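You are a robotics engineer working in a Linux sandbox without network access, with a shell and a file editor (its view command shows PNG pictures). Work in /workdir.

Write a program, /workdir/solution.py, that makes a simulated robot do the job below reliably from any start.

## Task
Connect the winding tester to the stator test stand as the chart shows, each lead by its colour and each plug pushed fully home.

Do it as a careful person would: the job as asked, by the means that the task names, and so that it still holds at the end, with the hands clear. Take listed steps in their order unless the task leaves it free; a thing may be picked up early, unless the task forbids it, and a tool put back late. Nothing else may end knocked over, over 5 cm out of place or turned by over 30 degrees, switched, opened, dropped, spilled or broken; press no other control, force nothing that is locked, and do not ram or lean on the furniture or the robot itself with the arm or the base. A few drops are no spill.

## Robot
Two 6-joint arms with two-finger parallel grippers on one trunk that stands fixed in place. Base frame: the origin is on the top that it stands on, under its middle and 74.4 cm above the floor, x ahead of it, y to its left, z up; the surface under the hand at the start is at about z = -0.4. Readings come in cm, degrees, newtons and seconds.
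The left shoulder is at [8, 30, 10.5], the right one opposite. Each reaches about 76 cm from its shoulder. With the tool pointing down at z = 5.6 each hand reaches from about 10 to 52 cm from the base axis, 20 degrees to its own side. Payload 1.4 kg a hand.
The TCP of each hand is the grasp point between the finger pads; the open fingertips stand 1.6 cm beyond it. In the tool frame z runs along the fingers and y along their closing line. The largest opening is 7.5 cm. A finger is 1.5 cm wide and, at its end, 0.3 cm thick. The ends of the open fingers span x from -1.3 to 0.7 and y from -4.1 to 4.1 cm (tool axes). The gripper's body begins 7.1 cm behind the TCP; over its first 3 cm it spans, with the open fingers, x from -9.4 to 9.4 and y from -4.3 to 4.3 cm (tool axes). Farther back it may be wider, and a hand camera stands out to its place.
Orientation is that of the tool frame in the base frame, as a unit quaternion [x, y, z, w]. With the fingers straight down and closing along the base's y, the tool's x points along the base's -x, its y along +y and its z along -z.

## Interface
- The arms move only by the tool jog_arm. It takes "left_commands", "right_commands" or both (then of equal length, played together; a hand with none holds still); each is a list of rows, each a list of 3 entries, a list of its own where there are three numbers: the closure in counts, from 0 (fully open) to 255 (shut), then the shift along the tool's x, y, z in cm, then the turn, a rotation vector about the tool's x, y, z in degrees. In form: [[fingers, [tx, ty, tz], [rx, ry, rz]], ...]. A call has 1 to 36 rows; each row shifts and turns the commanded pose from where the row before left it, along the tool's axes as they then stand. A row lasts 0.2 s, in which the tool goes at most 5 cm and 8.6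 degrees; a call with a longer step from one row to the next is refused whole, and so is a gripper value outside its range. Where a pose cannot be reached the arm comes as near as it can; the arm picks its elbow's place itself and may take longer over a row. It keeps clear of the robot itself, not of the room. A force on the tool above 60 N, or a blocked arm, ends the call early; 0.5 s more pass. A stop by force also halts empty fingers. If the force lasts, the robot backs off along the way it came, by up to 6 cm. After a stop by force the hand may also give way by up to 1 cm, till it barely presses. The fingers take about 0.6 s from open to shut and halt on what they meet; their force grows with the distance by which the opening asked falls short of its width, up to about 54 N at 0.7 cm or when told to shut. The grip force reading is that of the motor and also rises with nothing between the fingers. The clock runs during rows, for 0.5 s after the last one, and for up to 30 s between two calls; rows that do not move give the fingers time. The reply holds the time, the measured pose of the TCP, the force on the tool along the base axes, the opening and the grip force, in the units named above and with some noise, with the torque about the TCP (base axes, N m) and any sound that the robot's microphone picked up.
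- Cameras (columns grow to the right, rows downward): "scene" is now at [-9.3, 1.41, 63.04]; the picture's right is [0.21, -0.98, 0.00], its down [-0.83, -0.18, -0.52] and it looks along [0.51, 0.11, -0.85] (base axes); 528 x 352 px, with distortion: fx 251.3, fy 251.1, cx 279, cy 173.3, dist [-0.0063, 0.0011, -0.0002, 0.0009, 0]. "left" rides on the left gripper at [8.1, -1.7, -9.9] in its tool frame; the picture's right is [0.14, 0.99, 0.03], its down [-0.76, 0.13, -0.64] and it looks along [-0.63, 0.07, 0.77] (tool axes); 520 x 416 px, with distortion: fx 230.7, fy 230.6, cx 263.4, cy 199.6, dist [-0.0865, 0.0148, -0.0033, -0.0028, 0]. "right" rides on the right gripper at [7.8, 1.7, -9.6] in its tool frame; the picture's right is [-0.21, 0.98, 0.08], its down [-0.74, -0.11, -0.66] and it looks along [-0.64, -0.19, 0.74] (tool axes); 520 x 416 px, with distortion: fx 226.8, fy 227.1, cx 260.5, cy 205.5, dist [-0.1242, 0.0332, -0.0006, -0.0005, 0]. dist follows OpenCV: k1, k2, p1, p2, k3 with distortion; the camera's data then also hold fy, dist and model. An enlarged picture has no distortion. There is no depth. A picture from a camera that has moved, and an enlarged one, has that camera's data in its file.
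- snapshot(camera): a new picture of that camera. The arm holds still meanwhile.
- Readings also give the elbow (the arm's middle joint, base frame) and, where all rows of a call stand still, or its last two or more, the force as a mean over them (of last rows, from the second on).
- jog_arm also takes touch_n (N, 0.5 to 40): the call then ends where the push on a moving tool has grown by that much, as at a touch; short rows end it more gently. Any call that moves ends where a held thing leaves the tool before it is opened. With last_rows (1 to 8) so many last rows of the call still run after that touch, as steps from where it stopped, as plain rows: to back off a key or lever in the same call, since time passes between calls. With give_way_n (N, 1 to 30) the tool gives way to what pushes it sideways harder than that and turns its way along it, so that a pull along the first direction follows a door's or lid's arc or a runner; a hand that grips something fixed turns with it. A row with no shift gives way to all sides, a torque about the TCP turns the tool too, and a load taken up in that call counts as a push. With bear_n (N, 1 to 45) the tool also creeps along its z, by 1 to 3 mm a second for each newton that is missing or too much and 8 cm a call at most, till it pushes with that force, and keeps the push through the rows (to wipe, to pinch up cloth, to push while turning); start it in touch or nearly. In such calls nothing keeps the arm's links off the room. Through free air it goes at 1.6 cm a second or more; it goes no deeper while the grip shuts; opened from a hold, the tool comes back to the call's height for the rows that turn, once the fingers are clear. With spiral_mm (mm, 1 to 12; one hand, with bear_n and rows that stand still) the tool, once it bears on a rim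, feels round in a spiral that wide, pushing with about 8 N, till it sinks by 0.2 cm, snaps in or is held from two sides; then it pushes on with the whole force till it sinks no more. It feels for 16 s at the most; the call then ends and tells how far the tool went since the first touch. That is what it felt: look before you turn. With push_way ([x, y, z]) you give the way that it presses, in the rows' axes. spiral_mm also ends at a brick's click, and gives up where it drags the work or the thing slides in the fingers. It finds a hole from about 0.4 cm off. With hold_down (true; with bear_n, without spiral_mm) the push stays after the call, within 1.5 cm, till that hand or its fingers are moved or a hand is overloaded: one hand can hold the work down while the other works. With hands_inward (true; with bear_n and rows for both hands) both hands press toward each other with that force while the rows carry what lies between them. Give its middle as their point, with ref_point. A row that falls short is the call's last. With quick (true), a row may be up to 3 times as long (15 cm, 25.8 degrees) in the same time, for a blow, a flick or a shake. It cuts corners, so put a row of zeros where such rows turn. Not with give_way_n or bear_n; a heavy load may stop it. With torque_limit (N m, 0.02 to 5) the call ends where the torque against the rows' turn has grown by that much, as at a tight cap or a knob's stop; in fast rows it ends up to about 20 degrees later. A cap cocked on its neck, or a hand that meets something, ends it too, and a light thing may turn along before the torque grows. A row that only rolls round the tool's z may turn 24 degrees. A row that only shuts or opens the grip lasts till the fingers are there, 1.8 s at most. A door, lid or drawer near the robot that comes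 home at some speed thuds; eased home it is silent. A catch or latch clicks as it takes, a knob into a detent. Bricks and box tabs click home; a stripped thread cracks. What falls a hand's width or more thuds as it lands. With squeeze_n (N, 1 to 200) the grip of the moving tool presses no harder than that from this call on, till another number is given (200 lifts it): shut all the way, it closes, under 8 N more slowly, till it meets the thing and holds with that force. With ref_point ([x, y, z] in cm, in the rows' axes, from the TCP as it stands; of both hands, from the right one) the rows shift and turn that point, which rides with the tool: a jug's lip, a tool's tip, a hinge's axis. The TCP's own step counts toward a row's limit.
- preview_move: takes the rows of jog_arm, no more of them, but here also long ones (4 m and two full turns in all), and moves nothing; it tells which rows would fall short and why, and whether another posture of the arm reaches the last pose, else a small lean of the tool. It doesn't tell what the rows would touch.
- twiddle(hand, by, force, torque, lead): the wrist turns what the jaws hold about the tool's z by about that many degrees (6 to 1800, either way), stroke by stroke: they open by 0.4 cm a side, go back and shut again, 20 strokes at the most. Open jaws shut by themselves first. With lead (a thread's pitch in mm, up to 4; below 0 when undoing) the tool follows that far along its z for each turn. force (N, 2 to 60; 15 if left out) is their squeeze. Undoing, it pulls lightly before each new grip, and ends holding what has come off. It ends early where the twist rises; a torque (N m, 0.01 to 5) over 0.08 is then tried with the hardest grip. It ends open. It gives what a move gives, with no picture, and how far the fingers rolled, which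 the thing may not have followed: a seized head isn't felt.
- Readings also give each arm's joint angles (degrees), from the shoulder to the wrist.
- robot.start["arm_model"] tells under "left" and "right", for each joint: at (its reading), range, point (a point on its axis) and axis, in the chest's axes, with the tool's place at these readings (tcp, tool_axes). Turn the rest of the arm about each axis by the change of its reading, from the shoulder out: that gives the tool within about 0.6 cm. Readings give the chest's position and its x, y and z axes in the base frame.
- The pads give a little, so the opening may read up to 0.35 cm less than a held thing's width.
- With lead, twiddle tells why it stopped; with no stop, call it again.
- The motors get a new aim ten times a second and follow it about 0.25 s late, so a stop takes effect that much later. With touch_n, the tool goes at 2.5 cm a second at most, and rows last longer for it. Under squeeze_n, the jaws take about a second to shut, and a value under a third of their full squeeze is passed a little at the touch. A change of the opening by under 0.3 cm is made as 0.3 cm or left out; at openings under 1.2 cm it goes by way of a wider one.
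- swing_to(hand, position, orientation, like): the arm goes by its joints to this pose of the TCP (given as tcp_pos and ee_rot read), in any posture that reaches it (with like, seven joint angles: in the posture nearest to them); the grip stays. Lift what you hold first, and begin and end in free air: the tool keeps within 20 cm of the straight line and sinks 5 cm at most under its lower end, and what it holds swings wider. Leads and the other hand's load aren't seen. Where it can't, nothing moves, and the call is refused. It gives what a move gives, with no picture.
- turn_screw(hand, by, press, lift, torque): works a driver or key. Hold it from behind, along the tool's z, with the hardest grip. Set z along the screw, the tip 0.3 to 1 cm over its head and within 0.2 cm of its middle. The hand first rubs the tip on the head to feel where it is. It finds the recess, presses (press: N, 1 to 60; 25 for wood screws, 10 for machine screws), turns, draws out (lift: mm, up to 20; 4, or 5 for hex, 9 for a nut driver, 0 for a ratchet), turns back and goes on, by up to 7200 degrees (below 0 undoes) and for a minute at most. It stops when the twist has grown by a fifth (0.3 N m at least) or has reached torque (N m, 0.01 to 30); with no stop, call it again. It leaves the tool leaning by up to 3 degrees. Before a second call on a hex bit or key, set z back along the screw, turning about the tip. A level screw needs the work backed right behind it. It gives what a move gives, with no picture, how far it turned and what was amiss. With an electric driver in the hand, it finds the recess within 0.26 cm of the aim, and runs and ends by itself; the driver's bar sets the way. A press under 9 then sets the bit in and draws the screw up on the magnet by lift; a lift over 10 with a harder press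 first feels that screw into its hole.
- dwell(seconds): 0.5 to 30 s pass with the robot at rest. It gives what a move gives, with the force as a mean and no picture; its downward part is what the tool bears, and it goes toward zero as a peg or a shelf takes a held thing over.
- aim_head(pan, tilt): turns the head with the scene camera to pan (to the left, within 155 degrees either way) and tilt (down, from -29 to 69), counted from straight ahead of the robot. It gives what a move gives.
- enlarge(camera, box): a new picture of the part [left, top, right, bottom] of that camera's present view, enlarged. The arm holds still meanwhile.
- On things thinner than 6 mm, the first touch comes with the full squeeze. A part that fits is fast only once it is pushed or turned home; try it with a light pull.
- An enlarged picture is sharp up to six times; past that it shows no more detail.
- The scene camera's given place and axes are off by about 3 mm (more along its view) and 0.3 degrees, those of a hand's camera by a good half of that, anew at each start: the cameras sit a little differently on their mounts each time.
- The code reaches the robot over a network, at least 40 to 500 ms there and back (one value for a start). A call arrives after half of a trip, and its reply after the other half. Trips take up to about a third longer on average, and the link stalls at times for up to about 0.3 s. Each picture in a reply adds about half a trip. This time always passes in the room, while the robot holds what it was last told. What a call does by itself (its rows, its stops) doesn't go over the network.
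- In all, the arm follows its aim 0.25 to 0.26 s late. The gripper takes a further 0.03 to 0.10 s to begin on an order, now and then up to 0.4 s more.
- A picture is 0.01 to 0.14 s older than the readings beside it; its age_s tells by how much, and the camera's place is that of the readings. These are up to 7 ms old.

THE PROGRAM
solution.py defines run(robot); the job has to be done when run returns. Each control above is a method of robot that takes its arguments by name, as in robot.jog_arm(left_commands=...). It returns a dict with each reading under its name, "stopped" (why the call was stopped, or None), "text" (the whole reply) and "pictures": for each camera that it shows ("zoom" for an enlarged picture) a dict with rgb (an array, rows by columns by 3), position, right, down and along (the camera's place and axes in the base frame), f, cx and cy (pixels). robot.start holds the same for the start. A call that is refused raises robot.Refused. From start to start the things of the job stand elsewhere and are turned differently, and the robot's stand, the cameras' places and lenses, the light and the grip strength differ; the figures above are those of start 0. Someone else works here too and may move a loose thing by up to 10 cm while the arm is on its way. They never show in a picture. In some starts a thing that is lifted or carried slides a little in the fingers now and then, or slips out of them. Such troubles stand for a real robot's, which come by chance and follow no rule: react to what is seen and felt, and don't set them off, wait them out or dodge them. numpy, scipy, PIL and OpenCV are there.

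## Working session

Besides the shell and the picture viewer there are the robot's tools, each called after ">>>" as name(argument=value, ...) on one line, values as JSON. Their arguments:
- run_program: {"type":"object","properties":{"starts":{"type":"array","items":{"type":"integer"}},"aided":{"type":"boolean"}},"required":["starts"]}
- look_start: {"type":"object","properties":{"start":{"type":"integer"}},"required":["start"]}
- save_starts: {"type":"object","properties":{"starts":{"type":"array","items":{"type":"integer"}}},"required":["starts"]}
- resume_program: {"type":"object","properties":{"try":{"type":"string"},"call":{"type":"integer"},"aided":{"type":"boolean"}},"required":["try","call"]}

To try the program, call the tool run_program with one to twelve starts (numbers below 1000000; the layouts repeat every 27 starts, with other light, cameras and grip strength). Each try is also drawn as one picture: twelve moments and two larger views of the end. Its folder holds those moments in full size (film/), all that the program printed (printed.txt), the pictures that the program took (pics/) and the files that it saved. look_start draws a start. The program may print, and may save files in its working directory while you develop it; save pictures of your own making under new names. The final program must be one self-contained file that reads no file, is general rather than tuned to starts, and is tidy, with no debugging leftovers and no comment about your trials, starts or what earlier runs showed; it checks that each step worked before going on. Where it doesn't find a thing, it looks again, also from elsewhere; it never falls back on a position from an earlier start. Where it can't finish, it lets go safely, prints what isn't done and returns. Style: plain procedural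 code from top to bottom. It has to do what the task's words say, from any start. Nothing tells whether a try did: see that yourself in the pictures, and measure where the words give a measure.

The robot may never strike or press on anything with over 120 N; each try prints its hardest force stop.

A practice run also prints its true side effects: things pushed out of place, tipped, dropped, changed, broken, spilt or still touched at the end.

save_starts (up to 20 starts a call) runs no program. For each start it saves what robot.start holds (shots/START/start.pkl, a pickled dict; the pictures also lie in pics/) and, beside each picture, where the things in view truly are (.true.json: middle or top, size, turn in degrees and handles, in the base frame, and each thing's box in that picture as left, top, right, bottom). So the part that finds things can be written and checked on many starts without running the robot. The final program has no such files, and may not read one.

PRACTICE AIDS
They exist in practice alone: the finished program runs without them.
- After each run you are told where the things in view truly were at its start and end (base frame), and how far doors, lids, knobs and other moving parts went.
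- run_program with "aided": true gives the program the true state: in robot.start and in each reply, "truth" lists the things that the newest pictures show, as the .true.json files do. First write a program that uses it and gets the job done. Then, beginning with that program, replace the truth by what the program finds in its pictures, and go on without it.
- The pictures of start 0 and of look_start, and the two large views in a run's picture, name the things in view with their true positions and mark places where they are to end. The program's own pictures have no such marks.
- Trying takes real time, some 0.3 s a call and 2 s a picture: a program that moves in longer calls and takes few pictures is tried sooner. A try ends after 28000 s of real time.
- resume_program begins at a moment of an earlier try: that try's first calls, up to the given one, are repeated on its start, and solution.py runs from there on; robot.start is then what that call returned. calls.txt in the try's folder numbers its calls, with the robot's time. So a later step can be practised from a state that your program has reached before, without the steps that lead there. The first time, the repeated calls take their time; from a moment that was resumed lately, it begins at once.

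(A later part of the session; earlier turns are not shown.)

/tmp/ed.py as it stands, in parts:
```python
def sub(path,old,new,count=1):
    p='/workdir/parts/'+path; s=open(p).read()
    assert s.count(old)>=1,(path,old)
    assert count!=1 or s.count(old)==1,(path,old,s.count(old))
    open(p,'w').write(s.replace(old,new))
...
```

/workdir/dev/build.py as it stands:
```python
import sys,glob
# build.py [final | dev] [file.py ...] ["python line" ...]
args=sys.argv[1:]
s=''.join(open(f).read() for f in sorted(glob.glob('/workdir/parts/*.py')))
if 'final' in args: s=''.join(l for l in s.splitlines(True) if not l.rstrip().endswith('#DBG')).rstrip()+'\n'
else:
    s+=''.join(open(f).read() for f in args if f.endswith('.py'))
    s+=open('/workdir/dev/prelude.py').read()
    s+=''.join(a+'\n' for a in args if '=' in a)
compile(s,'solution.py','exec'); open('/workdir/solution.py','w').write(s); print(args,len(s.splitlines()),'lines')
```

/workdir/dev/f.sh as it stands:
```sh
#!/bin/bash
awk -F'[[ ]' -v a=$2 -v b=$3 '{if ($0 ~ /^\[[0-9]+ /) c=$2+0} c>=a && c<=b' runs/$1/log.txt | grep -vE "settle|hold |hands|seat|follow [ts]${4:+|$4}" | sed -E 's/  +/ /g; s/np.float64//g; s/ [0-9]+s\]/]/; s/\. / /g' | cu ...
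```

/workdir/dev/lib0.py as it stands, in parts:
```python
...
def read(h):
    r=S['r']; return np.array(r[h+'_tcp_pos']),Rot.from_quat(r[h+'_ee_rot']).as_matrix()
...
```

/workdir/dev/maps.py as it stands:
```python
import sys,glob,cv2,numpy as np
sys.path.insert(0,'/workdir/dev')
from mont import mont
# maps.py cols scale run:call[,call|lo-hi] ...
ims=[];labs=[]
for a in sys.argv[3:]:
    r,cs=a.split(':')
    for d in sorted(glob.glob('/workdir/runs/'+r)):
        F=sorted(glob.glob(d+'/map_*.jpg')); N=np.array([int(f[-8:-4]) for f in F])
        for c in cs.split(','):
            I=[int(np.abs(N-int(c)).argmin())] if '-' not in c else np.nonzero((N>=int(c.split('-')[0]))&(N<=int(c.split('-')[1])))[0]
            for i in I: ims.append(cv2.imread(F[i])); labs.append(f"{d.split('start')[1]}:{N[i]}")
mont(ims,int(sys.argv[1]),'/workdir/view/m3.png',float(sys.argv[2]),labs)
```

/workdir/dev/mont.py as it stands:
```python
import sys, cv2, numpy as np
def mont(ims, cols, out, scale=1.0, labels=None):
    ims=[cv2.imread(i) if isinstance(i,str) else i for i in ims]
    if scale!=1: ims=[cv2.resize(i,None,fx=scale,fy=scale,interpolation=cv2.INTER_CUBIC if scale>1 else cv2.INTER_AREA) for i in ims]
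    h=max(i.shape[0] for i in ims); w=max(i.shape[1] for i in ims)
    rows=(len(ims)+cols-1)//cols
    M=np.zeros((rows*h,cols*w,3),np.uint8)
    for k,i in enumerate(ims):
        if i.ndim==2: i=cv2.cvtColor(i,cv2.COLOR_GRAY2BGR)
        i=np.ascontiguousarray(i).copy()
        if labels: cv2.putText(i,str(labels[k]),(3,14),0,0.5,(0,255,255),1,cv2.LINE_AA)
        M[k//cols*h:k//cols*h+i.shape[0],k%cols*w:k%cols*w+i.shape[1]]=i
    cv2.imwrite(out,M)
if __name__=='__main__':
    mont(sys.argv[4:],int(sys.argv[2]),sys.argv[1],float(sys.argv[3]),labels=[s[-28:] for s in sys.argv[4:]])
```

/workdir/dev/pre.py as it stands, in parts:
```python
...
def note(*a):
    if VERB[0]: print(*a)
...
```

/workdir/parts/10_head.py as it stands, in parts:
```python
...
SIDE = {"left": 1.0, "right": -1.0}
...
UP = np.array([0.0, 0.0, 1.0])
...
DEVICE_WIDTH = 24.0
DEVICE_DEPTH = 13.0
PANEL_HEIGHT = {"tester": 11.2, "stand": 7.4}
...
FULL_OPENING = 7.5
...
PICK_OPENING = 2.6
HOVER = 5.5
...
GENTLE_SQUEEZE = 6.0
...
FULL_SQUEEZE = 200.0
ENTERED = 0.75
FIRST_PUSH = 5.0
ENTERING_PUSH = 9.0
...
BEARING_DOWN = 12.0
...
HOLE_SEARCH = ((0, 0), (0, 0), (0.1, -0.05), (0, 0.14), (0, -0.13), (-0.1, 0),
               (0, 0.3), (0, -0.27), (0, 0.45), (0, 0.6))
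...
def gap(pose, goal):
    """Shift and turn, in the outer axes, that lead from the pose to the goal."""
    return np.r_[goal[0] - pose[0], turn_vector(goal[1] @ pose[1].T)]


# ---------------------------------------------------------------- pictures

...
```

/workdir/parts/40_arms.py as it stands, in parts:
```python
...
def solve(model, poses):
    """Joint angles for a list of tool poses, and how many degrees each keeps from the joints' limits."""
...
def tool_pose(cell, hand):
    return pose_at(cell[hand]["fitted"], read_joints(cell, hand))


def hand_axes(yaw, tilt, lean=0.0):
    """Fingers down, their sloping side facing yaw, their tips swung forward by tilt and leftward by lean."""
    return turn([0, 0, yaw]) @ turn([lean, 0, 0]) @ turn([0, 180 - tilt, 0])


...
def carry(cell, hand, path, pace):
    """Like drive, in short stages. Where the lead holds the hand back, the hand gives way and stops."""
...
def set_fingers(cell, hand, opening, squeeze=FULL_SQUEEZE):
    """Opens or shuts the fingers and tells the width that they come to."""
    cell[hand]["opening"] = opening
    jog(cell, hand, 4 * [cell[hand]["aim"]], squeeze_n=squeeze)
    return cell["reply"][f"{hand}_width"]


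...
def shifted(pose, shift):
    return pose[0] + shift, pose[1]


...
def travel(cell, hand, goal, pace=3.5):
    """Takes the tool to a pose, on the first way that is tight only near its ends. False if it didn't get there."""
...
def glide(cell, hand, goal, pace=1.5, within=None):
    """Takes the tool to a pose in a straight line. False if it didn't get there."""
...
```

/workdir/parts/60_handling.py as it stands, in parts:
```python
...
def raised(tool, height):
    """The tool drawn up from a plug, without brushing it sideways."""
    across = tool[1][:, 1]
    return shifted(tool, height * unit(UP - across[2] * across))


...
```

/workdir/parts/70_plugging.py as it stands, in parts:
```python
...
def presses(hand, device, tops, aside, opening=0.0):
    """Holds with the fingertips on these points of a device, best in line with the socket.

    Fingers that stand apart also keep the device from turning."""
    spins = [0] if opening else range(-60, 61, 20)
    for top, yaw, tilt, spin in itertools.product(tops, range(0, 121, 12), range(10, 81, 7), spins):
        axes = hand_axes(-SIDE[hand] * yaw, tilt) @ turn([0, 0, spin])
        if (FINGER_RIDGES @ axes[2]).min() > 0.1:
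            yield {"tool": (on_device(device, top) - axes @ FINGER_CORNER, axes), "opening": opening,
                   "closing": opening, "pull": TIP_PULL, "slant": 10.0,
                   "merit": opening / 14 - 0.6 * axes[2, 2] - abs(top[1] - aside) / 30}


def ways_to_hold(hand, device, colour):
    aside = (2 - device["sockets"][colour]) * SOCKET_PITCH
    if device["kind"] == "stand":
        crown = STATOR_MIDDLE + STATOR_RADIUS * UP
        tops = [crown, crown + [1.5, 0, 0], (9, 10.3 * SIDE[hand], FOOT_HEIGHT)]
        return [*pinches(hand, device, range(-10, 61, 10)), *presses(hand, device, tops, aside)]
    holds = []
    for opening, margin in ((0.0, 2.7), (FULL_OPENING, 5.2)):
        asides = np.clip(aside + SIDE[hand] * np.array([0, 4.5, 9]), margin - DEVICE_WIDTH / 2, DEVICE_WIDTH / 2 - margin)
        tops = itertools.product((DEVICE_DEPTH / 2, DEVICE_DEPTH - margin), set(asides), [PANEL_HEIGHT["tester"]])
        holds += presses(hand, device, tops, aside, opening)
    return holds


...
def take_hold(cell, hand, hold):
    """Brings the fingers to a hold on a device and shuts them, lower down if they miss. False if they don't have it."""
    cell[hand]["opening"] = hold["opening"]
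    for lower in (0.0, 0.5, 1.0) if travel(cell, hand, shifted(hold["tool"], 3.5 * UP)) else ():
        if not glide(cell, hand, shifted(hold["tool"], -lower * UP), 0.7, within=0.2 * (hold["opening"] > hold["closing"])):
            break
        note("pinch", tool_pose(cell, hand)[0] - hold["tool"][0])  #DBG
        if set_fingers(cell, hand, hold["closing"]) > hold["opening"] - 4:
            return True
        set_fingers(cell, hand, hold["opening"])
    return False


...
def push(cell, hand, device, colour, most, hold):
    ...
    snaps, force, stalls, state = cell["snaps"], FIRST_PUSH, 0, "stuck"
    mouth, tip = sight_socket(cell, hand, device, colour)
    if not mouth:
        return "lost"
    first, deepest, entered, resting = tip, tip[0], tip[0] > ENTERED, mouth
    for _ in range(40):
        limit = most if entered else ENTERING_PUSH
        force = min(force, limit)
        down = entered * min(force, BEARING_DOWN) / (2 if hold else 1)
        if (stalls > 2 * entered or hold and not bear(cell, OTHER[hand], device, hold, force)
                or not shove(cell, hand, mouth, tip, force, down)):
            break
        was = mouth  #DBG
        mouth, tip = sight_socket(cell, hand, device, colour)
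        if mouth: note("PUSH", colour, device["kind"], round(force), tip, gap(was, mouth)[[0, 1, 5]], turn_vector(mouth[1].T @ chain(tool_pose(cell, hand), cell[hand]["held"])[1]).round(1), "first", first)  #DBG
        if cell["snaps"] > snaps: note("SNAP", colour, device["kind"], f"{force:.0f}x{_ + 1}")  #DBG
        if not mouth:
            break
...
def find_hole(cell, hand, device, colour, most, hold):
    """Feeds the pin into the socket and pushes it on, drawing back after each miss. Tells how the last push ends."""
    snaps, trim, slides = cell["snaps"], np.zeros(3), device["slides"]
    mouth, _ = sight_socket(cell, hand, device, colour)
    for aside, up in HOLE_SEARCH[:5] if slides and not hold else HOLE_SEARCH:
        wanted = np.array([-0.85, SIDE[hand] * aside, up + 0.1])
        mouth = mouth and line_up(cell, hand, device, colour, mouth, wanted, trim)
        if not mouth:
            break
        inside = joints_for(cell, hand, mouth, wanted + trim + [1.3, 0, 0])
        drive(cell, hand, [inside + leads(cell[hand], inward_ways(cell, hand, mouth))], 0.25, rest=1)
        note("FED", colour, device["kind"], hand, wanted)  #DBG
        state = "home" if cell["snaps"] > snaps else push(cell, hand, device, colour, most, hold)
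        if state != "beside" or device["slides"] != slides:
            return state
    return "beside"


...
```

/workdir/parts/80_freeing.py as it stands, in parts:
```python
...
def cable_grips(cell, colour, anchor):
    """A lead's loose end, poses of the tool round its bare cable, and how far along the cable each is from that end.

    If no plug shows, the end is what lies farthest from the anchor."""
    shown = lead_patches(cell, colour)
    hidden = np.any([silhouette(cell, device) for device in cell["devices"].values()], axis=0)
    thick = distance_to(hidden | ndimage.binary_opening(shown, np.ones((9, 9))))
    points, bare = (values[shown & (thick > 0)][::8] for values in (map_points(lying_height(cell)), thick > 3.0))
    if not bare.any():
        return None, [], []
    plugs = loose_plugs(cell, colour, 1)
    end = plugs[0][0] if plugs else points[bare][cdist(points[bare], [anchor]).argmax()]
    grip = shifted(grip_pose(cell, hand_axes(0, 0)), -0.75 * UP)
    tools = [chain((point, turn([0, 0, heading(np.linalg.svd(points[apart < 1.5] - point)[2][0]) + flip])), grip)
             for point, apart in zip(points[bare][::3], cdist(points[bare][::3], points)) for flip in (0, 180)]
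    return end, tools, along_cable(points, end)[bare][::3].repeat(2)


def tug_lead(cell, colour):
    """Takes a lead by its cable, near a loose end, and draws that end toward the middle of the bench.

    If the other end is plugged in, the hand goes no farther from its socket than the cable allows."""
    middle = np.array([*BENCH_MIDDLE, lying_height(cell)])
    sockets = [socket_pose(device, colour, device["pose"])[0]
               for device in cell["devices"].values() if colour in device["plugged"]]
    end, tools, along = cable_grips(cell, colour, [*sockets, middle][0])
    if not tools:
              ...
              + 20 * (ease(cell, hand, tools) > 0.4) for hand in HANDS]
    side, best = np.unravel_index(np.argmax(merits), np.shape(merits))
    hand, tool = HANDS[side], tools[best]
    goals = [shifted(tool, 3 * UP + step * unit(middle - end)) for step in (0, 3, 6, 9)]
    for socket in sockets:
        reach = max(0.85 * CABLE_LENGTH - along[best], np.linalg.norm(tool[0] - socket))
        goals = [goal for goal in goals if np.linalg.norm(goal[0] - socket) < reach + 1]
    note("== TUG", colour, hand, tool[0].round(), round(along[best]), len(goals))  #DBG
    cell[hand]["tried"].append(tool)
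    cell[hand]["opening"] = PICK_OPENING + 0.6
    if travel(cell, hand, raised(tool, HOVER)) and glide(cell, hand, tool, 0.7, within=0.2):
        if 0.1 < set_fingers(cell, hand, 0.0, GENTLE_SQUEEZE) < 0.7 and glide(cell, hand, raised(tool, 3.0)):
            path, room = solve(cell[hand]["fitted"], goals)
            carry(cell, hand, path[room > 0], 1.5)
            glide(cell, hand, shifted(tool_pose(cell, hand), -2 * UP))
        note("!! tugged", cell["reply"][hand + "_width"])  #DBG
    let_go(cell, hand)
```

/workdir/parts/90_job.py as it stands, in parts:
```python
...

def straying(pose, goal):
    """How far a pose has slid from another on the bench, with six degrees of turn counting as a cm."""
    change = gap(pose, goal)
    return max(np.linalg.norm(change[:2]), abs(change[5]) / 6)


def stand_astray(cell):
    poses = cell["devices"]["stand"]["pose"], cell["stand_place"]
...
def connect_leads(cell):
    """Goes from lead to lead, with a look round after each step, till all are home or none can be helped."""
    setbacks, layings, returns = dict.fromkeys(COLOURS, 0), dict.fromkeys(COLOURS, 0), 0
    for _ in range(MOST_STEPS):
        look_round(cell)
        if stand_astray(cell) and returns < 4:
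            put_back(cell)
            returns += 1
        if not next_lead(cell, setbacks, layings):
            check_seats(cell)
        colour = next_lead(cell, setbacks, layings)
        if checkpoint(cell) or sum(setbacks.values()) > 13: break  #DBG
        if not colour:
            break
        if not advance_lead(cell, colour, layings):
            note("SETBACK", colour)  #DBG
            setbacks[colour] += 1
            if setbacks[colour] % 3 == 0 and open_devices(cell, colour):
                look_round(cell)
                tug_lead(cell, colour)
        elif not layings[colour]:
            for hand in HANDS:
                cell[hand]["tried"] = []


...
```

```bash
cd /workdir && cat > /tmp/e.py <<'E'
exec(open('/workdir/dev/ed.py').read())
f='70_plugging.py'
sub(f,'''"merit": opening / 14 - 0.6 * axes[2, 2] - abs(top[1] - aside) / 30}''','''"merit": (opening - abs(top[1] - aside)) / 30 - 0.6 * axes[2, 2]}''')
sub(f,'''    for opening, margin in ((0.0, 2.7), (FULL_OPENING, 5.2)):
        asides = np.clip(aside + SIDE[hand] * np.array([0, 4.5, 9]), margin - DEVICE_WIDTH / 2, DEVICE_WIDTH / 2 - margin)
        tops = itertools.product((DEVICE_DEPTH / 2, DEVICE_DEPTH - margin), set(asides), [PANEL_HEIGHT["tester"]])
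        holds += presses(hand, device, tops, aside, opening)
''','''    for opening, rearmost, outmost in ((0.0, 10.5, 9.0), (FULL_OPENING, 7.8, 6.8)):
        asides = np.unique(np.clip(aside + SIDE[hand] * np.array([0, 4.5, 9]), -outmost, outmost))
        tops = itertools.product((DEVICE_DEPTH / 2, rearmost), asides, [PANEL_HEIGHT["tester"]])
        holds += presses(hand, device, tops, aside, opening)
''')
sub(f,'''    """Brings the fingers to a hold on a device and shuts them, lower down if they miss. False if they don't have it."""
    cell[hand]["opening"] = hold["opening"]
''','''    """Brings the fingers to a hold on a device, lower down if they miss it. False if they don't have it."""
    cell[hand]["opening"], pinching = hold["opening"], hold["opening"] > hold["closing"]
''')
sub(f,'''within=0.2 * (hold["opening"] > hold["closing"])):''','''within=pinching and 0.2):''')
sub(f,'''        down = entered * min(force, BEARING_DOWN) / (2 if hold else 1)
''','''        down = (entered or device["slides"] and tip[0] > CAUGHT) * min(force, BEARING_DOWN) / (2 if hold else 1)
''')
sub('10_head.py','''ENTERED = 0.75
''','''CAUGHT = 0.3
ENTERED = 0.75
''')
sub(f,'''    snaps, trim, slides = cell["snaps"], np.zeros(3), device["slides"]
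''','''    snaps, trim, slides, resting = cell["snaps"], np.zeros(3), device["slides"], device["pose"]
''')
sub(f,'''    for aside, up in HOLE_SEARCH[:5] if slides and not hold else HOLE_SEARCH:''','''    for aside, up in HOLE_SEARCH[:5] if slides else HOLE_SEARCH:''')
sub(f,'''        if state != "beside" or device["slides"] != slides:''','''        if state != "beside" or device["slides"] != slides or straying(device["pose"], resting) > 2.5:''')
f='80_freeing.py'
sub(f,'''hand_axes(0, 0)), -0.75 * UP)''','''hand_axes(0, 0)), -0.9 * UP)''')
sub(f,'''def tug_lead(''','''def take_cable(cell, hand, tool):
    """Shuts the fingers gently round a cable, lower down if they miss it. False if they don't have it."""
    cell[hand]["tried"].append(tool)
    opening = cell[hand]["opening"] = PICK_OPENING + 0.6
    for lower in (0.0, 0.5, 1.0) if travel(cell, hand, raised(tool, HOVER)) else ():
        if not glide(cell, hand, shifted(tool, -lower * UP), 0.7, within=0.2):
            break
        width = set_fingers(cell, hand, 0.0, GENTLE_SQUEEZE)
        note("!! tugged", width)  #DBG
        if width > 0.1:
            return width < 0.7
        set_fingers(cell, hand, opening)
    return False


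def tug_lead(''')
sub(f,'''    cell[hand]["tried"].append(tool)
    cell[hand]["opening"] = PICK_OPENING + 0.6
    if travel(cell, hand, raised(tool, HOVER)) and glide(cell, hand, tool, 0.7, within=0.2):
        if 0.1 < set_fingers(cell, hand, 0.0, GENTLE_SQUEEZE) < 0.7 and glide(cell, hand, raised(tool, 3.0)):
            path, room = solve(cell[hand]["fitted"], goals)
            carry(cell, hand, path[room > 0], 1.5)
            glide(cell, hand, shifted(tool_pose(cell, hand), -2 * UP))
        note("!! tugged", cell["reply"][hand + "_width"])  #DBG
''','''    if take_cable(cell, hand, tool) and glide(cell, hand, raised(tool, 3.0)):
        path, room = solve(cell[hand]["fitted"], goals)
        carry(cell, hand, path[room > 0], 1.5)
        glide(cell, hand, shifted(tool_pose(cell, hand), -2 * UP))
''')
s='''def straying(pose, goal):
    """How far a pose has slid from another on the bench, with six degrees of turn counting as a cm."""
    change = gap(pose, goal)
    return max(np.linalg.norm(change[:2]), abs(change[5]) / 6)


'''
sub('90_job.py',s,'')
sub('10_head.py','# ---------------------------------------------------------------- pictures',s+'# ---------------------------------------------------------------- pictures')
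sub('90_job.py','> 13: break','> 22: break')
E
python3 /tmp/e.py; python3 dev/lint.py; cat dev/r.py; grep -h "FED" runs/04[4-9]_start*/log.txt | awk '{print $(NF-1),$NF}' | sort | uniq -c | sort -rn | head -0; bash dev/f.sh 049_start93 1484 1556 "drive|travel|line" | cut -c1-150;  grep -E "^\[148[3-7] " runs/049_start93/log.txt | grep -E "hold " | cut -c1-200
```

```text
unused ['run'] dups []
run UNDEFINED {'refusal'}
long []
DEV run UNDEFINED {'refusal'}

import pickle
FROM=['']
def run(robot):
    cell=pickle.load(open('/workdir/runs/'+FROM[0]+'.pkl','rb')); cell['robot']=robot
    connect_leads(cell)
[1485] pinch [ 0.46 -0.13 0.97]
[1487] bear 3.00 [-0.04 -0.36 0.01] [2.6, -2.6, 13.7]
[1487] !! p0
[1496] FED black stand right [-0.85 -0 0.1 ]
[1498] bear 5.00 [-0.2 -0.51 0.03] [0.5, -0.5, 11.6]
[1500] PUSH black stand 5 [0.34 0.01 0.05] [ 0.93 -0.38 3.5 ] [-1.3 -1.6 -3.8] first [0.24 0.02 0.04]
[1502] PUSH black stand 5 [0.35 0.01 0.06] [ 0.87 -0.26 3.32] [-1.2 -1.3 -3.5] first [0.24 0.02 0.04]
[1502] !! slid 5 1.70
[1504] bear 3.00 [ 0.07 -0.07 -0.03] [-2.1, 2.8, 11.1]
[1505] miss stuck 5
[1514] FED black stand right [-0.85 -0 0.1 ]
[1516] bear 5.00 [ 0.02 -0.13 -0 ] [2.9, -1.9, 13.4]
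[1518] PUSH black stand 5 [0.36 0 0 ] [ 0.89 -0.17 2.44] [-1.6 -1.8 -2.6] first [0.24 0.01 0.03]
[1520] PUSH black stand 5 [ 0.37 0.01 -0.03] [ 1.26 -0.18 4.44] [-1.6 -2 -4.6] first [0.24 0.01 0.03]
[1520] !! slid 5 2.00
[1522] bear 3.00 [ 0.67 0.28 -0.02] [1.0, -0.7, 12.8]
[1523] miss stuck 5
[1532] FED black stand right [-0.85 -0.1 0.05]
[1534] bear 5.00 [ 0.61 0.24 -0.03] [-1.8, 6.3, 11.0]
[1536] PUSH black stand 5 [ 0.35 0.01 -0.06] [ 0.97 -0.18 2.97] [-2.4 -2.6 -3 ] first [ 0.22 0 -0.06]
[1538] PUSH black stand 5 [ 0.69 0.01 -0.06] [ 0.55 -0.09 1.98] [-2.2 -1.7 -1.7] first [ 0.22 0 -0.06]
[1540] PUSH black stand 5 [ 1.02 0.02 -0.07] [ 0.11 -0.05 0.44] [-2.1 -0.9 -0.2] first [ 0.22 0 -0.06]
[1542] PUSH black stand 5 [ 1.05 0.01 -0.08] [-0 0.08 0.11] [-1.5 -0.3 0.1] first [ 0.22 0 -0.06]
[1543] bear 7.00 [ 0.97 0.37 -0.04] [-0.9, 3.0, 11.8]
[1545] PUSH black stand 7 [ 1.18 0.02 -0.08] [0.03 0.09 0.01] [-1.6 -0.5 0.5] first [ 0.22 0 -0.06]
[1546] SAYS heard: snap
[1547] PUSH black stand 7 [ 1.45 0.02 -0.07] [-0.02 -0.07 0.02] [-2.4 -0.8 0.3] first [ 0.22 0 -0.06]
[1547] SNAP black stand 7x6
[1549] bear 5.00 [ 1 0.39 -0.04] [-1.2, 2.4, 10.9]
[1551] bear 3.00 [ 1.02 0.43 -0.04] [-2.5, 3.9, 11.2]
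[1556] PLUGGED black stand True
[1483 2650s] hold left 0.67 (('z13r9a1.9c1.8s17', array([45., 60., 42.,  2., 74., 15.])), 6.0)
```

```bash
cd /workdir && cat > /tmp/b.py <<'E'
import re,glob,numpy as np
np.set_printoptions(precision=2,suppress=True,linewidth=200)
feeds=[]
for f in sorted(glob.glob('runs/04[3-9]_start*/log.txt')):
    cur=None
    for l in open(f):
        if ' FED ' in l: cur={'f':f[5:-8],'call':l[1:].split()[0],'p':[],'ok':False}; feeds.append(cur)
        elif '==' in l: cur=None
        elif cur is not None and ' PUSH ' in l:
            A=[np.array(x.split(),float) for x in re.findall(r'\[([^\]s]*)\]',l)]
            cur['p'].append((float(l.split('PUSH')[1].split()[2]),*A)); cur['kind']=l.split('PUSH')[1].split()[1]
feeds=[c for c in feeds if c['p']]
for c in feeds: c['ok']=max(p[1][0] for p in c['p'])>0.75; c['first']=c['p'][0][4]
x=np.array([c['first'][0] for c in feeds]); ok=np.array([c['ok'] for c in feeds])
dr=np.array([np.linalg.norm((c['p'][0][1]-c['first'])[1:])>0.35 for c in feeds])
for lo in np.arange(-0.6,0.9,0.1):
    m=(x>=lo)&(x<lo+.1); print(f"{lo:5.1f} n={m.sum():3d} entered={ok[m].sum():3d} drifted={(dr&~ok)[m].sum()}")
R=[]
for c in feeds:
    before=c['first']; ent=before[0]>0.75
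    for p in c['p']:
        R.append((ent,p[0],p[2][0],before[0],p[1][0],p[1][2]-before[2],p is c['p'][0])); before=p[1]; ent|=before[0]>0.75
R=np.array(R)
for e in (0,1):
    for F in (5,7,9,11,13,15,17):
        m=(R[:,0]==e)&(R[:,1]==F)
        if m.sum(): print('down' if e else 'none',F,m.sum(),'slide>0.35:',(R[m,2]>0.35).sum(),'>0.7',(R[m,2]>0.7).sum())
m=(R[:,6]==1)&(R[:,4]>0.45); print('dz first shove',np.percentile(R[m,5],[2,10,50,90,98]),'depth',np.percentile(R[m,4],[2,10,50,90,98]))
E
python3 /tmp/b.py
```

```text
 -0.6 n=  1 entered=  0 drifted=0
 -0.5 n=  0 entered=  0 drifted=0
 -0.4 n=  6 entered=  3 drifted=3
 -0.3 n= 26 entered=  4 drifted=19
 -0.2 n= 53 entered= 18 drifted=30
 -0.1 n= 21 entered= 14 drifted=7
 -0.0 n= 31 entered= 27 drifted=3
  0.1 n= 62 entered= 57 drifted=2
  0.2 n=157 entered=139 drifted=16
  0.3 n=130 entered=122 drifted=4
  0.4 n= 47 entered= 45 drifted=1
  0.5 n=  1 entered=  1 drifted=0
  0.6 n=  0 entered=  0 drifted=0
  0.7 n=  0 entered=  0 drifted=0
  0.8 n=  0 entered=  0 drifted=0
none 5 584 slide>0.35: 32 >0.7 20
none 7 19 slide>0.35: 0 >0.7 0
none 9 5 slide>0.35: 0 >0.7 0
down 5 887 slide>0.35: 26 >0.7 6
down 7 173 slide>0.35: 9 >0.7 4
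down 9 80 slide>0.35: 4 >0.7 1
down 11 29 slide>0.35: 1 >0.7 0
down 13 11 slide>0.35: 0 >0.7 0
down 15 11 slide>0.35: 0 >0.7 0
down 17 9 slide>0.35: 0 >0.7 0
dz first shove [-0.26 -0.02  0.02  0.08  0.17] depth [0.54 0.88 1.13 1.47 1.68]
```

```bash
cd /workdir && cat > /tmp/e.py <<'E'
exec(open('/workdir/dev/ed.py').read())
f='70_plugging.py'
sub(f,'''        down = (entered or device["slides"] and tip[0] > CAUGHT) * min(force, BEARING_DOWN) / (2 if hold else 1)
''','''        down = (tip[0] > CAUGHT) * min(force, BEARING_DOWN) * (1.0 if entered and not hold else 0.6)
''')
sub('10_head.py','CAUGHT = 0.3','CAUGHT = 0.05')
sub(f,'''    for aside, up in HOLE_SEARCH[:5] if slides else HOLE_SEARCH:''','''    for aside, up in HOLE_SEARCH:''')
E
python3 /tmp/e.py; python3 dev/lint.py; cp -r runs/049_start93/cell_960.pkl /tmp/; python3 dev/build.py
```

```text
unused ['run'] dups []
run UNDEFINED {'refusal'}
long []
DEV run UNDEFINED {'refusal'}
[] 2386 lines
```

>>> run_program(starts=[93,95,87,92,94,97,98,99])

```text
start 93: the simulator could not run this start; take another

start 95: the simulator could not run this start; take another

start 87: the simulator could not run this start; take another

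start 92: the simulator could not run this start; take another

start 94: the program ran to its end; ended at 1361 s after 714 calls; force stops 0; side effects: none; picture: runs/050_start94/film.png
truly, at the start (base frame, cm): red test lead middle [24.5, 15.9, -0.6]; red plug middle [37.2, 37.0, -0.3], turned 13.0 degrees; red plug middle [15.7, -7.8, -0.3], turned -60.0 degrees; yellow test lead middle [21.0, -0.3, -0.7]; yellow plug middle [20.6, 24.0, -0.3], turned -51.0 degrees; yellow plug middle [13.7, -23.5, -0.3], turned -154.0 degrees; blue test lead middle [37.0, -2.2, -0.5]; blue plug middle [44.2, 22.5, -0.3], turned 175.0 degrees; blue plug middle [37.4, -26.2, -0.3], turned -22.0 degrees; black test lead middle [31.4, 12.3, -0.7]; black plug middle [40.0, 34.5, -0.3], turned -149.0 degrees; black plug middle [24.9, -11.2, -0.3], turned -38.0 degrees; green test lead middle [33.0, -0.7, -0.7]; green plug middle [36.4, 24.1, -0.3], turned -47.0 degrees; green plug middle [31.3, -25.8, -0.3], turned -91.0 degrees; stator test stand middle [50.0, -15.8, 5.9], turned -104.0 degrees
truly, at the end (base frame, cm): red test lead middle [33.8, 6.1, 0.9]; red plug middle [47.3, 19.0, 2.8], turned -91.0 degrees; red plug middle [43.8, -10.0, 2.8], turned 87.0 degrees; yellow test lead middle [32.9, 3.0, 1.0]; yellow plug middle [46.7, 14.9, 2.8], turned -89.0 degrees; yellow plug middle [42.8, -14.0, 2.8], turned 111.0 degrees; blue test lead middle [32.4, -1.6, 0.5]; blue plug middle [46.1, 10.8, 2.8], turned -90.0 degrees; blue plug middle [41.8, -18.0, 2.8], turned 94.0 degrees; black test lead middle [32.0, -3.9, 0.9]; black plug middle [45.3, 6.7, 2.8], turned -94.0 degrees; black plug middle [40.8, -22.0, 2.8], turned 95.0 degrees; green test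 lead middle [32.1, -0.7, 0.7]; green plug middle [44.6, 2.7, 2.8], turned -82.0 degrees; green plug middle [44.7, -6.0, 2.8], turned 81.0 degrees; phase separator middle [27.2, 59.4, 3.8], turned -100.0 degrees

start 97: the simulator could not run this start; take another

start 98: the simulator could not run this start; take another

start 99: the simulator could not run this start; take another
```

```bash
cd /workdir; ls -d runs/050*; for d in runs/050*; do echo $d; ls $d | tr '\n' ' ' | cut -c1-200; echo; tail -2 $d/calls.txt 2>/dev/null; tail -3 $d/printed.txt 2>/dev/null; done; free -m; nproc; df -h /workdir /tmp | cat; ps aux --sort=-rss | head -6 | cut -c1-160; python3 dev/sum.py 050 94 | sed -E 's/<([0-9]+):laid>/L/g; s/<[0-9]+:rolled[^>]*>/R/g'
```

```text
runs/050_start87
runs/050_start92
runs/050_start93
runs/050_start94
runs/050_start95
runs/050_start97
runs/050_start98
runs/050_start99
runs/050_start87
cell_117.pkl cell_194.pkl cell_243.pkl cell_327.pkl cell_429.pkl cell_505.pkl cell_579.pkl cell_60.pkl cell_640.pkl cell_709.pkl cell_725.pkl cell_801.pkl log.txt map_0052.jpg map_0060.jpg map_0117.jp

runs/050_start92
cell_132.pkl cell_169.pkl cell_249.pkl cell_274.pkl cell_338.pkl cell_392.pkl cell_448.pkl cell_506.pkl cell_549.pkl cell_591.pkl cell_60.pkl cell_655.pkl cell_727.pkl cell_783.pkl cell_824.pkl cell_8

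runs/050_start93
cell_141.pkl cell_198.pkl cell_273.pkl cell_301.pkl cell_326.pkl cell_372.pkl cell_398.pkl cell_424.pkl cell_467.pkl cell_526.pkl cell_553.pkl cell_578.pkl cell_60.pkl cell_638.pkl cell_706.pkl cell_7

runs/050_start94
calls.txt cell_126.pkl cell_195.pkl cell_250.pkl cell_307.pkl cell_366.pkl cell_401.pkl cell_452.pkl cell_510.pkl cell_569.pkl cell_60.pkl cell_644.pkl cell_714.pkl film film.png kept.pkl log.txt map_

713 1359.8 s enlarge
714 1360.5 s enlarge
runs/050_start95
cell_153.pkl cell_194.pkl cell_258.pkl cell_393.pkl cell_493.pkl cell_587.pkl cell_60.pkl cell_664.pkl cell_722.pkl cell_775.pkl log.txt map_0052.jpg map_0060.jpg map_0153.jpg map_0194.jpg map_0258.jp

runs/050_start97
cell_142.pkl cell_221.pkl cell_305.pkl cell_382.pkl cell_455.pkl cell_512.pkl cell_549.pkl cell_602.pkl cell_684.pkl cell_726.pkl cell_777.pkl cell_851.pkl log.txt map_0050.jpg map_0098.jpg map_0142.j

runs/050_start98
cell_139.pkl cell_222.pkl cell_281.pkl cell_354.pkl cell_432.pkl cell_475.pkl cell_538.pkl cell_596.pkl cell_60.pkl cell_668.pkl cell_729.pkl cell_759.pkl cell_798.pkl log.txt map_0052.jpg map_0060.jp

runs/050_start99
cell_197.pkl cell_257.pkl cell_332.pkl cell_415.pkl cell_456.pkl cell_495.pkl cell_567.pkl cell_629.pkl cell_710.pkl cell_773.pkl cell_850.pkl log.txt map_0052.jpg map_0105.jpg map_0151.jpg map_0197.j

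               total        used        free      shared  buff/cache   available
Mem:            3983         376        2651          13        1216        3607
Swap:              0           0           0
2
Filesystem      Size  Used Avail Use% Mounted on
/dev/vda        252G   20G   62G  24% /
/dev/vda        252G   20G   62G  24% /
USER       PID %CPU %MEM    VSZ   RSS TTY      STAT START   TIME COMMAND
root         1  1.5  0.3  64828 12880 ?        S<Ll 20:18   1:01 /process_api --firecracker-init --addr 0.0.0.0:2024 --max-ws-buffer-size 32768 --block-local-co
agent     4759  0.0  0.1   5768  4808 ?        Ss   20:28   0:00 bash /dev/fd/3
agent     5525  0.0  0.1   7112  4204 ?        R    21:25   0:00 ps aux --sort=-rss
agent     5527  0.0  0.0   7696  3404 ?        S    21:25   0:00 cut -c1-160
## 94 [10/10 t:0.0,0.0,0 s:-0.0,0.0,0] | 64 blu>s rrdi s5x8 | 128 blu>t llfw s5x3 | 199 gre>t lldi s5x4 | 252 gre>s lldi s5x5 | 311 bla>t lldi s5x4 | 368 bla>s rrfl L | 403 bla>s rrdi s5x4 | 456 red>t lldi s5x3 | 512 red>s lldi s5x3 | 573 yel>t llfw s5x3 | 646 yel>s lldi s5x6 END 714 1347s
```

```bash
cd /workdir && ls -l --time-style=full-iso runs/050*/log.txt | cut -c24-; for d in runs/050*; do tail -1 $d/log.txt | cut -c1-120; done; python3 dev/sum.py 050 | sed -E 's/<([0-9]+):laid>/L/g; s/<[0-9]+:rolled[^>]*>/R/g' | cut -c1-1300
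```

```text
t 122331 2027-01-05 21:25:11.158333830 +0000 runs/050_start87/log.txt
t 143126 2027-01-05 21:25:12.286333871 +0000 runs/050_start92/log.txt
t 126959 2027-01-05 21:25:01.526333478 +0000 runs/050_start93/log.txt
t 100493 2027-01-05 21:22:30.442327956 +0000 runs/050_start94/log.txt
t 109357 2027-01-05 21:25:11.310333835 +0000 runs/050_start95/log.txt
t 128579 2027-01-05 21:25:12.534333880 +0000 runs/050_start97/log.txt
t 124536 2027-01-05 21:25:12.250333870 +0000 runs/050_start98/log.txt
t 123313 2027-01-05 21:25:11.058333826 +0000 runs/050_start99/log.txt
[831 1266s]     drive r 3 q [ 43. -31. 149.  58. 129.  83.] lead [ 0.45  0.93 -1.38  1.09  0.14  0.19] tcp [21.06, -25.8
[971 1365s]     drive r 28 q [-32. -24.  98.  72.  89.  -2.] lead [-1.04 -0.28 -0.67  0.68 -1.13  0.01] tcp [25.75, -42.
[881 1482s] FED yellow stand right [-0.85 -0.    0.1 ]
[714 1347s] END real 2297.73 cpu 182.74 rss 100625 402356
[776 1445s]     drive l 30 q [ 57.  44.  60.  36. 104.  40.] lead [-0.16  1.71 -2.17  0.25 -0.92 -0.42] tcp [39.17, -18.
[862 1266s] follow tester (0, 0) [44.68  7.87  7.2 ] {'calls': 862, 'pics': 314, 'marks': 59, 'kept': 51, 'good': 51, 'm
[852 1203s]     drive r 26 q [ -5.  -9. 138.  15.  94.   6.] lead [ 0.13  0.54  1.94 -3.92  0.05  0.78] tcp [37.04, -33.
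[852 1288s] grip 1.80 left [[ 0.  14.   0.   0.3]]
## 87 [9/10 t:0.0,-0.0,0 s:1.3,1.2,-5] | 64 gre>t rrdi s5x3 | 119 gre>s rrfw <175:slid 5 0.40> <176:stuck 5> <177:no hold> <182:stuck 5>  FALSE last@5(1.54) SETB(l4f1) | 194 AGAIN green stand short left <217:p-15> s5x2 | 247 blu>t llfw s5x5 f2 | 329 blu>s rrfw <377:P0> s5x7 f2 | 433 red>s rrdi <465:p30> s5x5 | 507 red>t llfw s5x5 | 583 bla>t rrdi s5x5 | 642 bla>s rrdi <675:P0> s5x3 | 713 yel>t llfw <714:meet the robot's body; short by 1.3 > SETB | 729 yel>t llfw s5x5 | 803 yel>s rrfw
## 92 [9/10 t:0.0,0.0,0 s:0.5,0.2,-0] | 64 blu>t llfw s5x2 | 134 blu>s rrfl L | 171 blu>s rrfw L SETB(l4f1) | 251 blu>s rrdi R R TF0.00@262 SETB | 276 blu>s rrfw s5x2 | 342 gre>t lldi s5x2 | 394 gre>s lldi R R s5x2 | 452 red>t lldi s5x2 | 508 red>s rrfw SETB | 551 red>s rrfw R R <559:slip -3.30> SETB | 593 red>s rrfw <600:wide 0.13> SETB | 635 TUG red right 22. 0. 1. 6 4 <640:tugged 0.36> | 657 red>s rrfw R R <668:slip -2.30> s5x2 | 731 bla>t lldi s5x2 | 785 bla>s rrfw SETB | 826 bla>s rrdi <834:sloped 0.50> s5x1 | 876 yel>t llfw s5x1 | 943 yel>s rrfl L
## 93 [7/10 t:0.0,0.0,0 s:-0.1,0.1,-1] | 64 gre>t rrdi s15x13 | 143 gre>s rrdi s7x4 | 202 blu>t llfw s5x3 | 275 blu>s rrfw <286: the held thing left the tool; the c> SETB | 303 blu>s rrfw TF0.00@314 SETB | 328 blu>s rrfw TF0.00@337 SETB | 350 TUG blue right 38. -12. 1. 15 4 <355:tugged 0.35> | 374 blu>s rrfw TF0.07@386 SETB | 400 blu>s rrfw TF0.00@412 SETB | 426 blu>s rrfw SETB | 446 TUG blue right 36. -10. 1. 10 4 <451:tugged 0.33> <452: the held thing left the tool; the c> | 471 red>t lldi s9x5 | 528 red>s rrfw <538: the held thing left the tool; the c> SETB | 555 red>s rrfw TF0.00@566 SETB | 580 red>s rrfw SETB | 618 TUG red right 29. -20. 1. 6 4 <621:tugged 0.33> | 640 red>s rrfw s7x4 | 710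 bla>t llfw s7x4 | 780 bla>s rrfw s7x4 | 852 yel>s rrdi
## 94 [10/10 t:0.0,0.0,0 s:-0.0,0.0,0] | 64 blu>s rrdi s5x8 | 128 blu>t llfw s5x3 | 199 gre>t lldi s5x4 | 252 gre>s lldi s5x5 | 311 bla>t lldi s5x4 | 368 bla>s rrfl L | 403 bla>s rrdi s5x4 | 456 red>t lldi s5x3 | 512 red>s lldi s5x3 | 573 yel>t llfw s5x3 | 646 yel>s lldi s5x6 END 714 1347s
## 95 [4/10 t:0.0,0.0,0 s:4.2,2.2,-15] | 64 gre>t rrfw <76:slip 3.20> s13x11 | 155 gre>s rrfw SETB | 196 gre>s rrfw <234:not held> L SETB | 260 gre>s rrdi R R <294:slid 5 0.50> <296:no hold> <308:slid 5 0.60> <319:slid 5 0.30> <330:slid 5 0.40> <345:slid 5 0.70> <356:slid 5 0.60> <367:slid 5 0.40> <380:slid 5 0.60> <381:stuck 5> f8 FALSE last@5(1.09) SETB(l24f8) | 397 blu>s rrfw <440:p30> s5x3 | 476 BACK right True -4.2 -2.2 15. <493:back [-4.2 -2.2 15 ]> | 495 blu>t llfw s11x7 | 570 BACK right True -4.2 -2.2 15. <587:back [-4.2 -2.2 15 ]> | 591 red>t lldi s5x3 | 647 BACK right True -4.2 -2.2 15. <664:back [-4.2 -2.2 14.9]> | 666 red>s rrfw SETB | 707 BACK right True -4.2 -2.2 14.9 <722:back [-4.2 -2.2 14.9]> | 729 red>s rrdi R R <739:slip -2.10> <754:no hold> <763:stuck 5>  FALSE last@5(1.02) SETB(l1f1) | 775 AGAIN red stand short left
## 97 [8/10 t:0.0,0.0,0 s:0.0,0.0,-0] | 53 FREE green left <63:sloped 0.50> <68:braced True> | 145 gre>t rrfw s5x6 | 223 gre>s rrfw <234:wide 0.18> <240:slip 2.60> s5x4 | 309 red>s rrfw s5x4 | 384 red>t llfw s5x5 | 459 blu>s rrdi s5x4 | 514 blu>t llfl L | 551 blu>t lldi s5x5 | 606 bla>s rrfw s5x5 | 686 bla>t llfl <691:sloped 0.80> <697:slip 4.60> L | 728 bla>t llfw <740:slip -2.70> SETB | 779 bla>t llfw R R s7x5 | 855 yel>s rrfw <858:meet the robot's body; short by 0.8 > TFunseen@858 SETB
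## 98 [9/10 t:0.0,-0.0,0 s:0.0,0.0,-0] | 64 blu>s rrfw s5x5 | 141 blu>t llfw s5x4 | 226 gre>s rrdi s5x5 | 283 gre>t llfw s5x4 | 358 red>s rrfw s5x5 | 439 red>t llfl R R <448:slip 2.80> L | 479 red>t lldi R R s5x5 | 542 yel>t lldi s5x5 | 598 yel>s rrfw s5x4 | 672 bla>t lldi <678:sloped 0.80> s5x5 | 731 bla>s lrfw <745:NO SPOT> L SETB | 761 bla>s rrfl L | 800 bla>s rrfw
## 99 [8/10 t:-0.3,-0.2,1 s:0.0,0.0,-0] | 55 FREE blue left R R <71:braced True> | 108 FREE blue right <123:braced True> | 201 gre>t rrdi s5x6 | 259 gre>s rrfw s5x4 | 336 red>s rrfw <348:slip 3.20> s5x5 | 417 red>t llfw SETB | 458 red>t llfw SETB | 497 red>t llfw s5x5 | 571 blu>t lldi R R s5x6 | 631 blu>s rrfw s7x9 | 714 bla>t lldi s7x7 | 775 bla>s rrfw R R s9x7
```

```bash
cd /workdir && bash dev/f.sh 050_start95 476 486 "follow|candidate" | cut -c1-150; grep -E "^\[(476|258|259|260|296) " runs/050_start95/log.txt | grep -E "hold |hands" | cut -c1-160; bash dev/f.sh 050_start95 288 382 "drive|line|travel" | cut -c1-130; python3 dev/maps.py 3 0.55 050_start95:258,393 050_start93:273,301,372,526
```

```text
[476] == BACK right True [-4.2 -2.2 15 ]
[476] travel right 0.00 [ 15 58 -32 -0 -70 -81.] [ 51.82 -27.48 17.32]
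[477] drive r 18 q [-12 33 64 76 22 -80.] lead [ 0.04 1.47 -1.41 0.17 -1.24 -0.96] tcp [50.76, -25.71, 17.87] F [-7.0, 5.1, -2.8] w 7.48
[478] drive r 10 q [-13 33 72 68 22 -81.] lead [-0.44 1.08 0.73 -0.91 -1.05 -0.26] tcp [50.92, -25.89, 14.46] F [0.7, -0.1, 1.7] w 7.48
[479] drive r 5 q [-13 33 73 68 22 -81.] lead [-0.12 1.4 -0.39 0.24 0.01 -0.12] tcp [50.91, -25.8, 14.39] F [-0.6, -0.8, 1.7] w 7.48
[480] drive r 5 q [-12 33 73 67 22 -81.] lead [-0.1 1.32 -0.14 0.27 -0.01 -0.11] tcp [51.01, -25.75, 14.18] F [-2.9, 1.8, 1.1] w 7.48
[480] pinch [ 0.1 0.14 -0.11]
[481] drive r 4 q [-12 33 73 68 22 -80.] lead [-0.07 1.3 -0.25 -0.64 0.09 -0.49] tcp [50.68, -25.68, 14.12] F [-2.3, 0.2, 2.1] w 4.48
[482] drive r 2 q [-12 33 73 68 22 -80.] lead [-0.07 0.36 -0.22 0.01 -0.01 -0.1 ] tcp [50.66, -25.63, 14.13] F [0.2, -2.1, 1.9] w 4.48
[483] drive r 4 q [-12 33 73 68 22 -80.] lead [-0.06 0.36 -0.2 0.02 -0.01 -0.09] tcp [50.67, -25.64, 14.14] F [-0.4, -0.7, 0.1] w 7.48
[484] drive r 6 q [-12 33 65 76 22 -80.] lead [-0.01 1.15 -1.99 1.62 0.02 -0.11] tcp [50.6, -25.62, 17.3] F [-4.3, 3.5, -3.2] w 7.48
[484] travel right 0.00 [-15 -57 31 0 70 81.] [ 26 -42 25.]
[485] drive r 18 q [-27 -24 96 76 92 1.] lead [-0.22 -0.2 0.68 0.58 0.97 0.52] tcp [25.06, -40.39, 25.1] F [2.5, -0.5, 4.0] w 7.48
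[259 454s] hands green stand left [-8.09 -0.  ]
[259 454s] hold left 0.00 None
[259 454s] hands green stand right [0.63 0.  ]
[296 527s] hold left 0.00 None
[476 890s] hold left 0.00 None
[476 890s] hold right 2.93 (('z14r15a30.5c1.8s16', array([-13.,  33.,  72.,  68.,  21., -81.])), 26.0)
[291] FED green stand right [-0.85 -0 0.1 ]
[294] PUSH green stand 5 [ 0.49 -0.01 0.03] [ 0.61 0.16 -1.87] [-0.8 -0.1 1.2] first [0.33 0.03 0.02]
[294] !! slid 5 0.50
[295] miss stuck 5
[296] !! no hold
[305] FED green stand right [-0.85 -0 0.1 ]
[308] PUSH green stand 5 [ 0.48 -0.01 0.01] [ 0.73 0.22 -2.25] [-0.4 -0.5 1.4] first [0.32 0.02 0.01]
[308] !! slid 5 0.60
[309] miss stuck 5
[316] FED green stand right [-0.85 -0 0.1 ]
[319] PUSH green stand 5 [ 0.51 -0.01 -0 ] [ 0.49 0.07 -1.61] [-0.8 -0.3 0.8] first [0.31 0.02 0.01]
[319] !! slid 5 0.30
[320] miss stuck 5
[327] FED green stand right [-0.85 -0.1 0.05]
[330] PUSH green stand 5 [ 0.49 -0.01 -0 ] [ 0.53 0.09 -1.63] [-0.3 -0.3 0.9] first [ 0.3 -0.02 -0.01]
[330] !! slid 5 0.40
[331] miss stuck 5
[340] FED green stand right [-0.85 -0 0.24]
[343] PUSH green stand 5 [ 0.46 -0.01 -0 ] [ 0.39 0.05 -1.21] [-0.4 -0.5 0.4] first [ 0.2 -0 0.01]
[345] PUSH green stand 5 [ 0.5 -0.01 -0.02] [ 0.54 0.13 -1.57] [-0.3 -0.4 1 ] first [ 0.2 -0 0.01]
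[345] !! slid 5 0.70
[346] miss stuck 5
[353] FED green stand right [-0.85 -0 -0.03]
[356] PUSH green stand 5 [ 0.5 -0.01 -0.01] [ 0.75 0.08 -2.3 ] [-0.3 -0.8 1.4] first [ 0.34 0.01 -0.03]
[356] !! slid 5 0.60
[357] miss stuck 5
[364] FED green stand right [-0.85 0.1 0.1 ]
[367] PUSH green stand 5 [ 0.48 -0.01 -0.02] [ 0.59 0.04 -1.66] [-0.6 -0.6 0.6] first [ 0.34 0.01 -0.04]
[367] !! slid 5 0.40
[368] miss stuck 5
[375] FED green stand right [-0.85 -0 0.4 ]
[378] PUSH green stand 5 [ 0.49 -0.02 -0.03] [ 0.31 -0.03 -0.98] [-0.7 -0.3 -0.1] first [ 0.14 -0 0 ]
[380] PUSH green stand 5 [ 1.09 -0 -0.02] [ 0.51 0.06 -1.6 ] [-0.6 -1.1 0.2] first [ 0.14 -0 0 ]
[380] !! slid 5 0.60
[381] !! stuck 5
[381] PLUGGED green stand False
```

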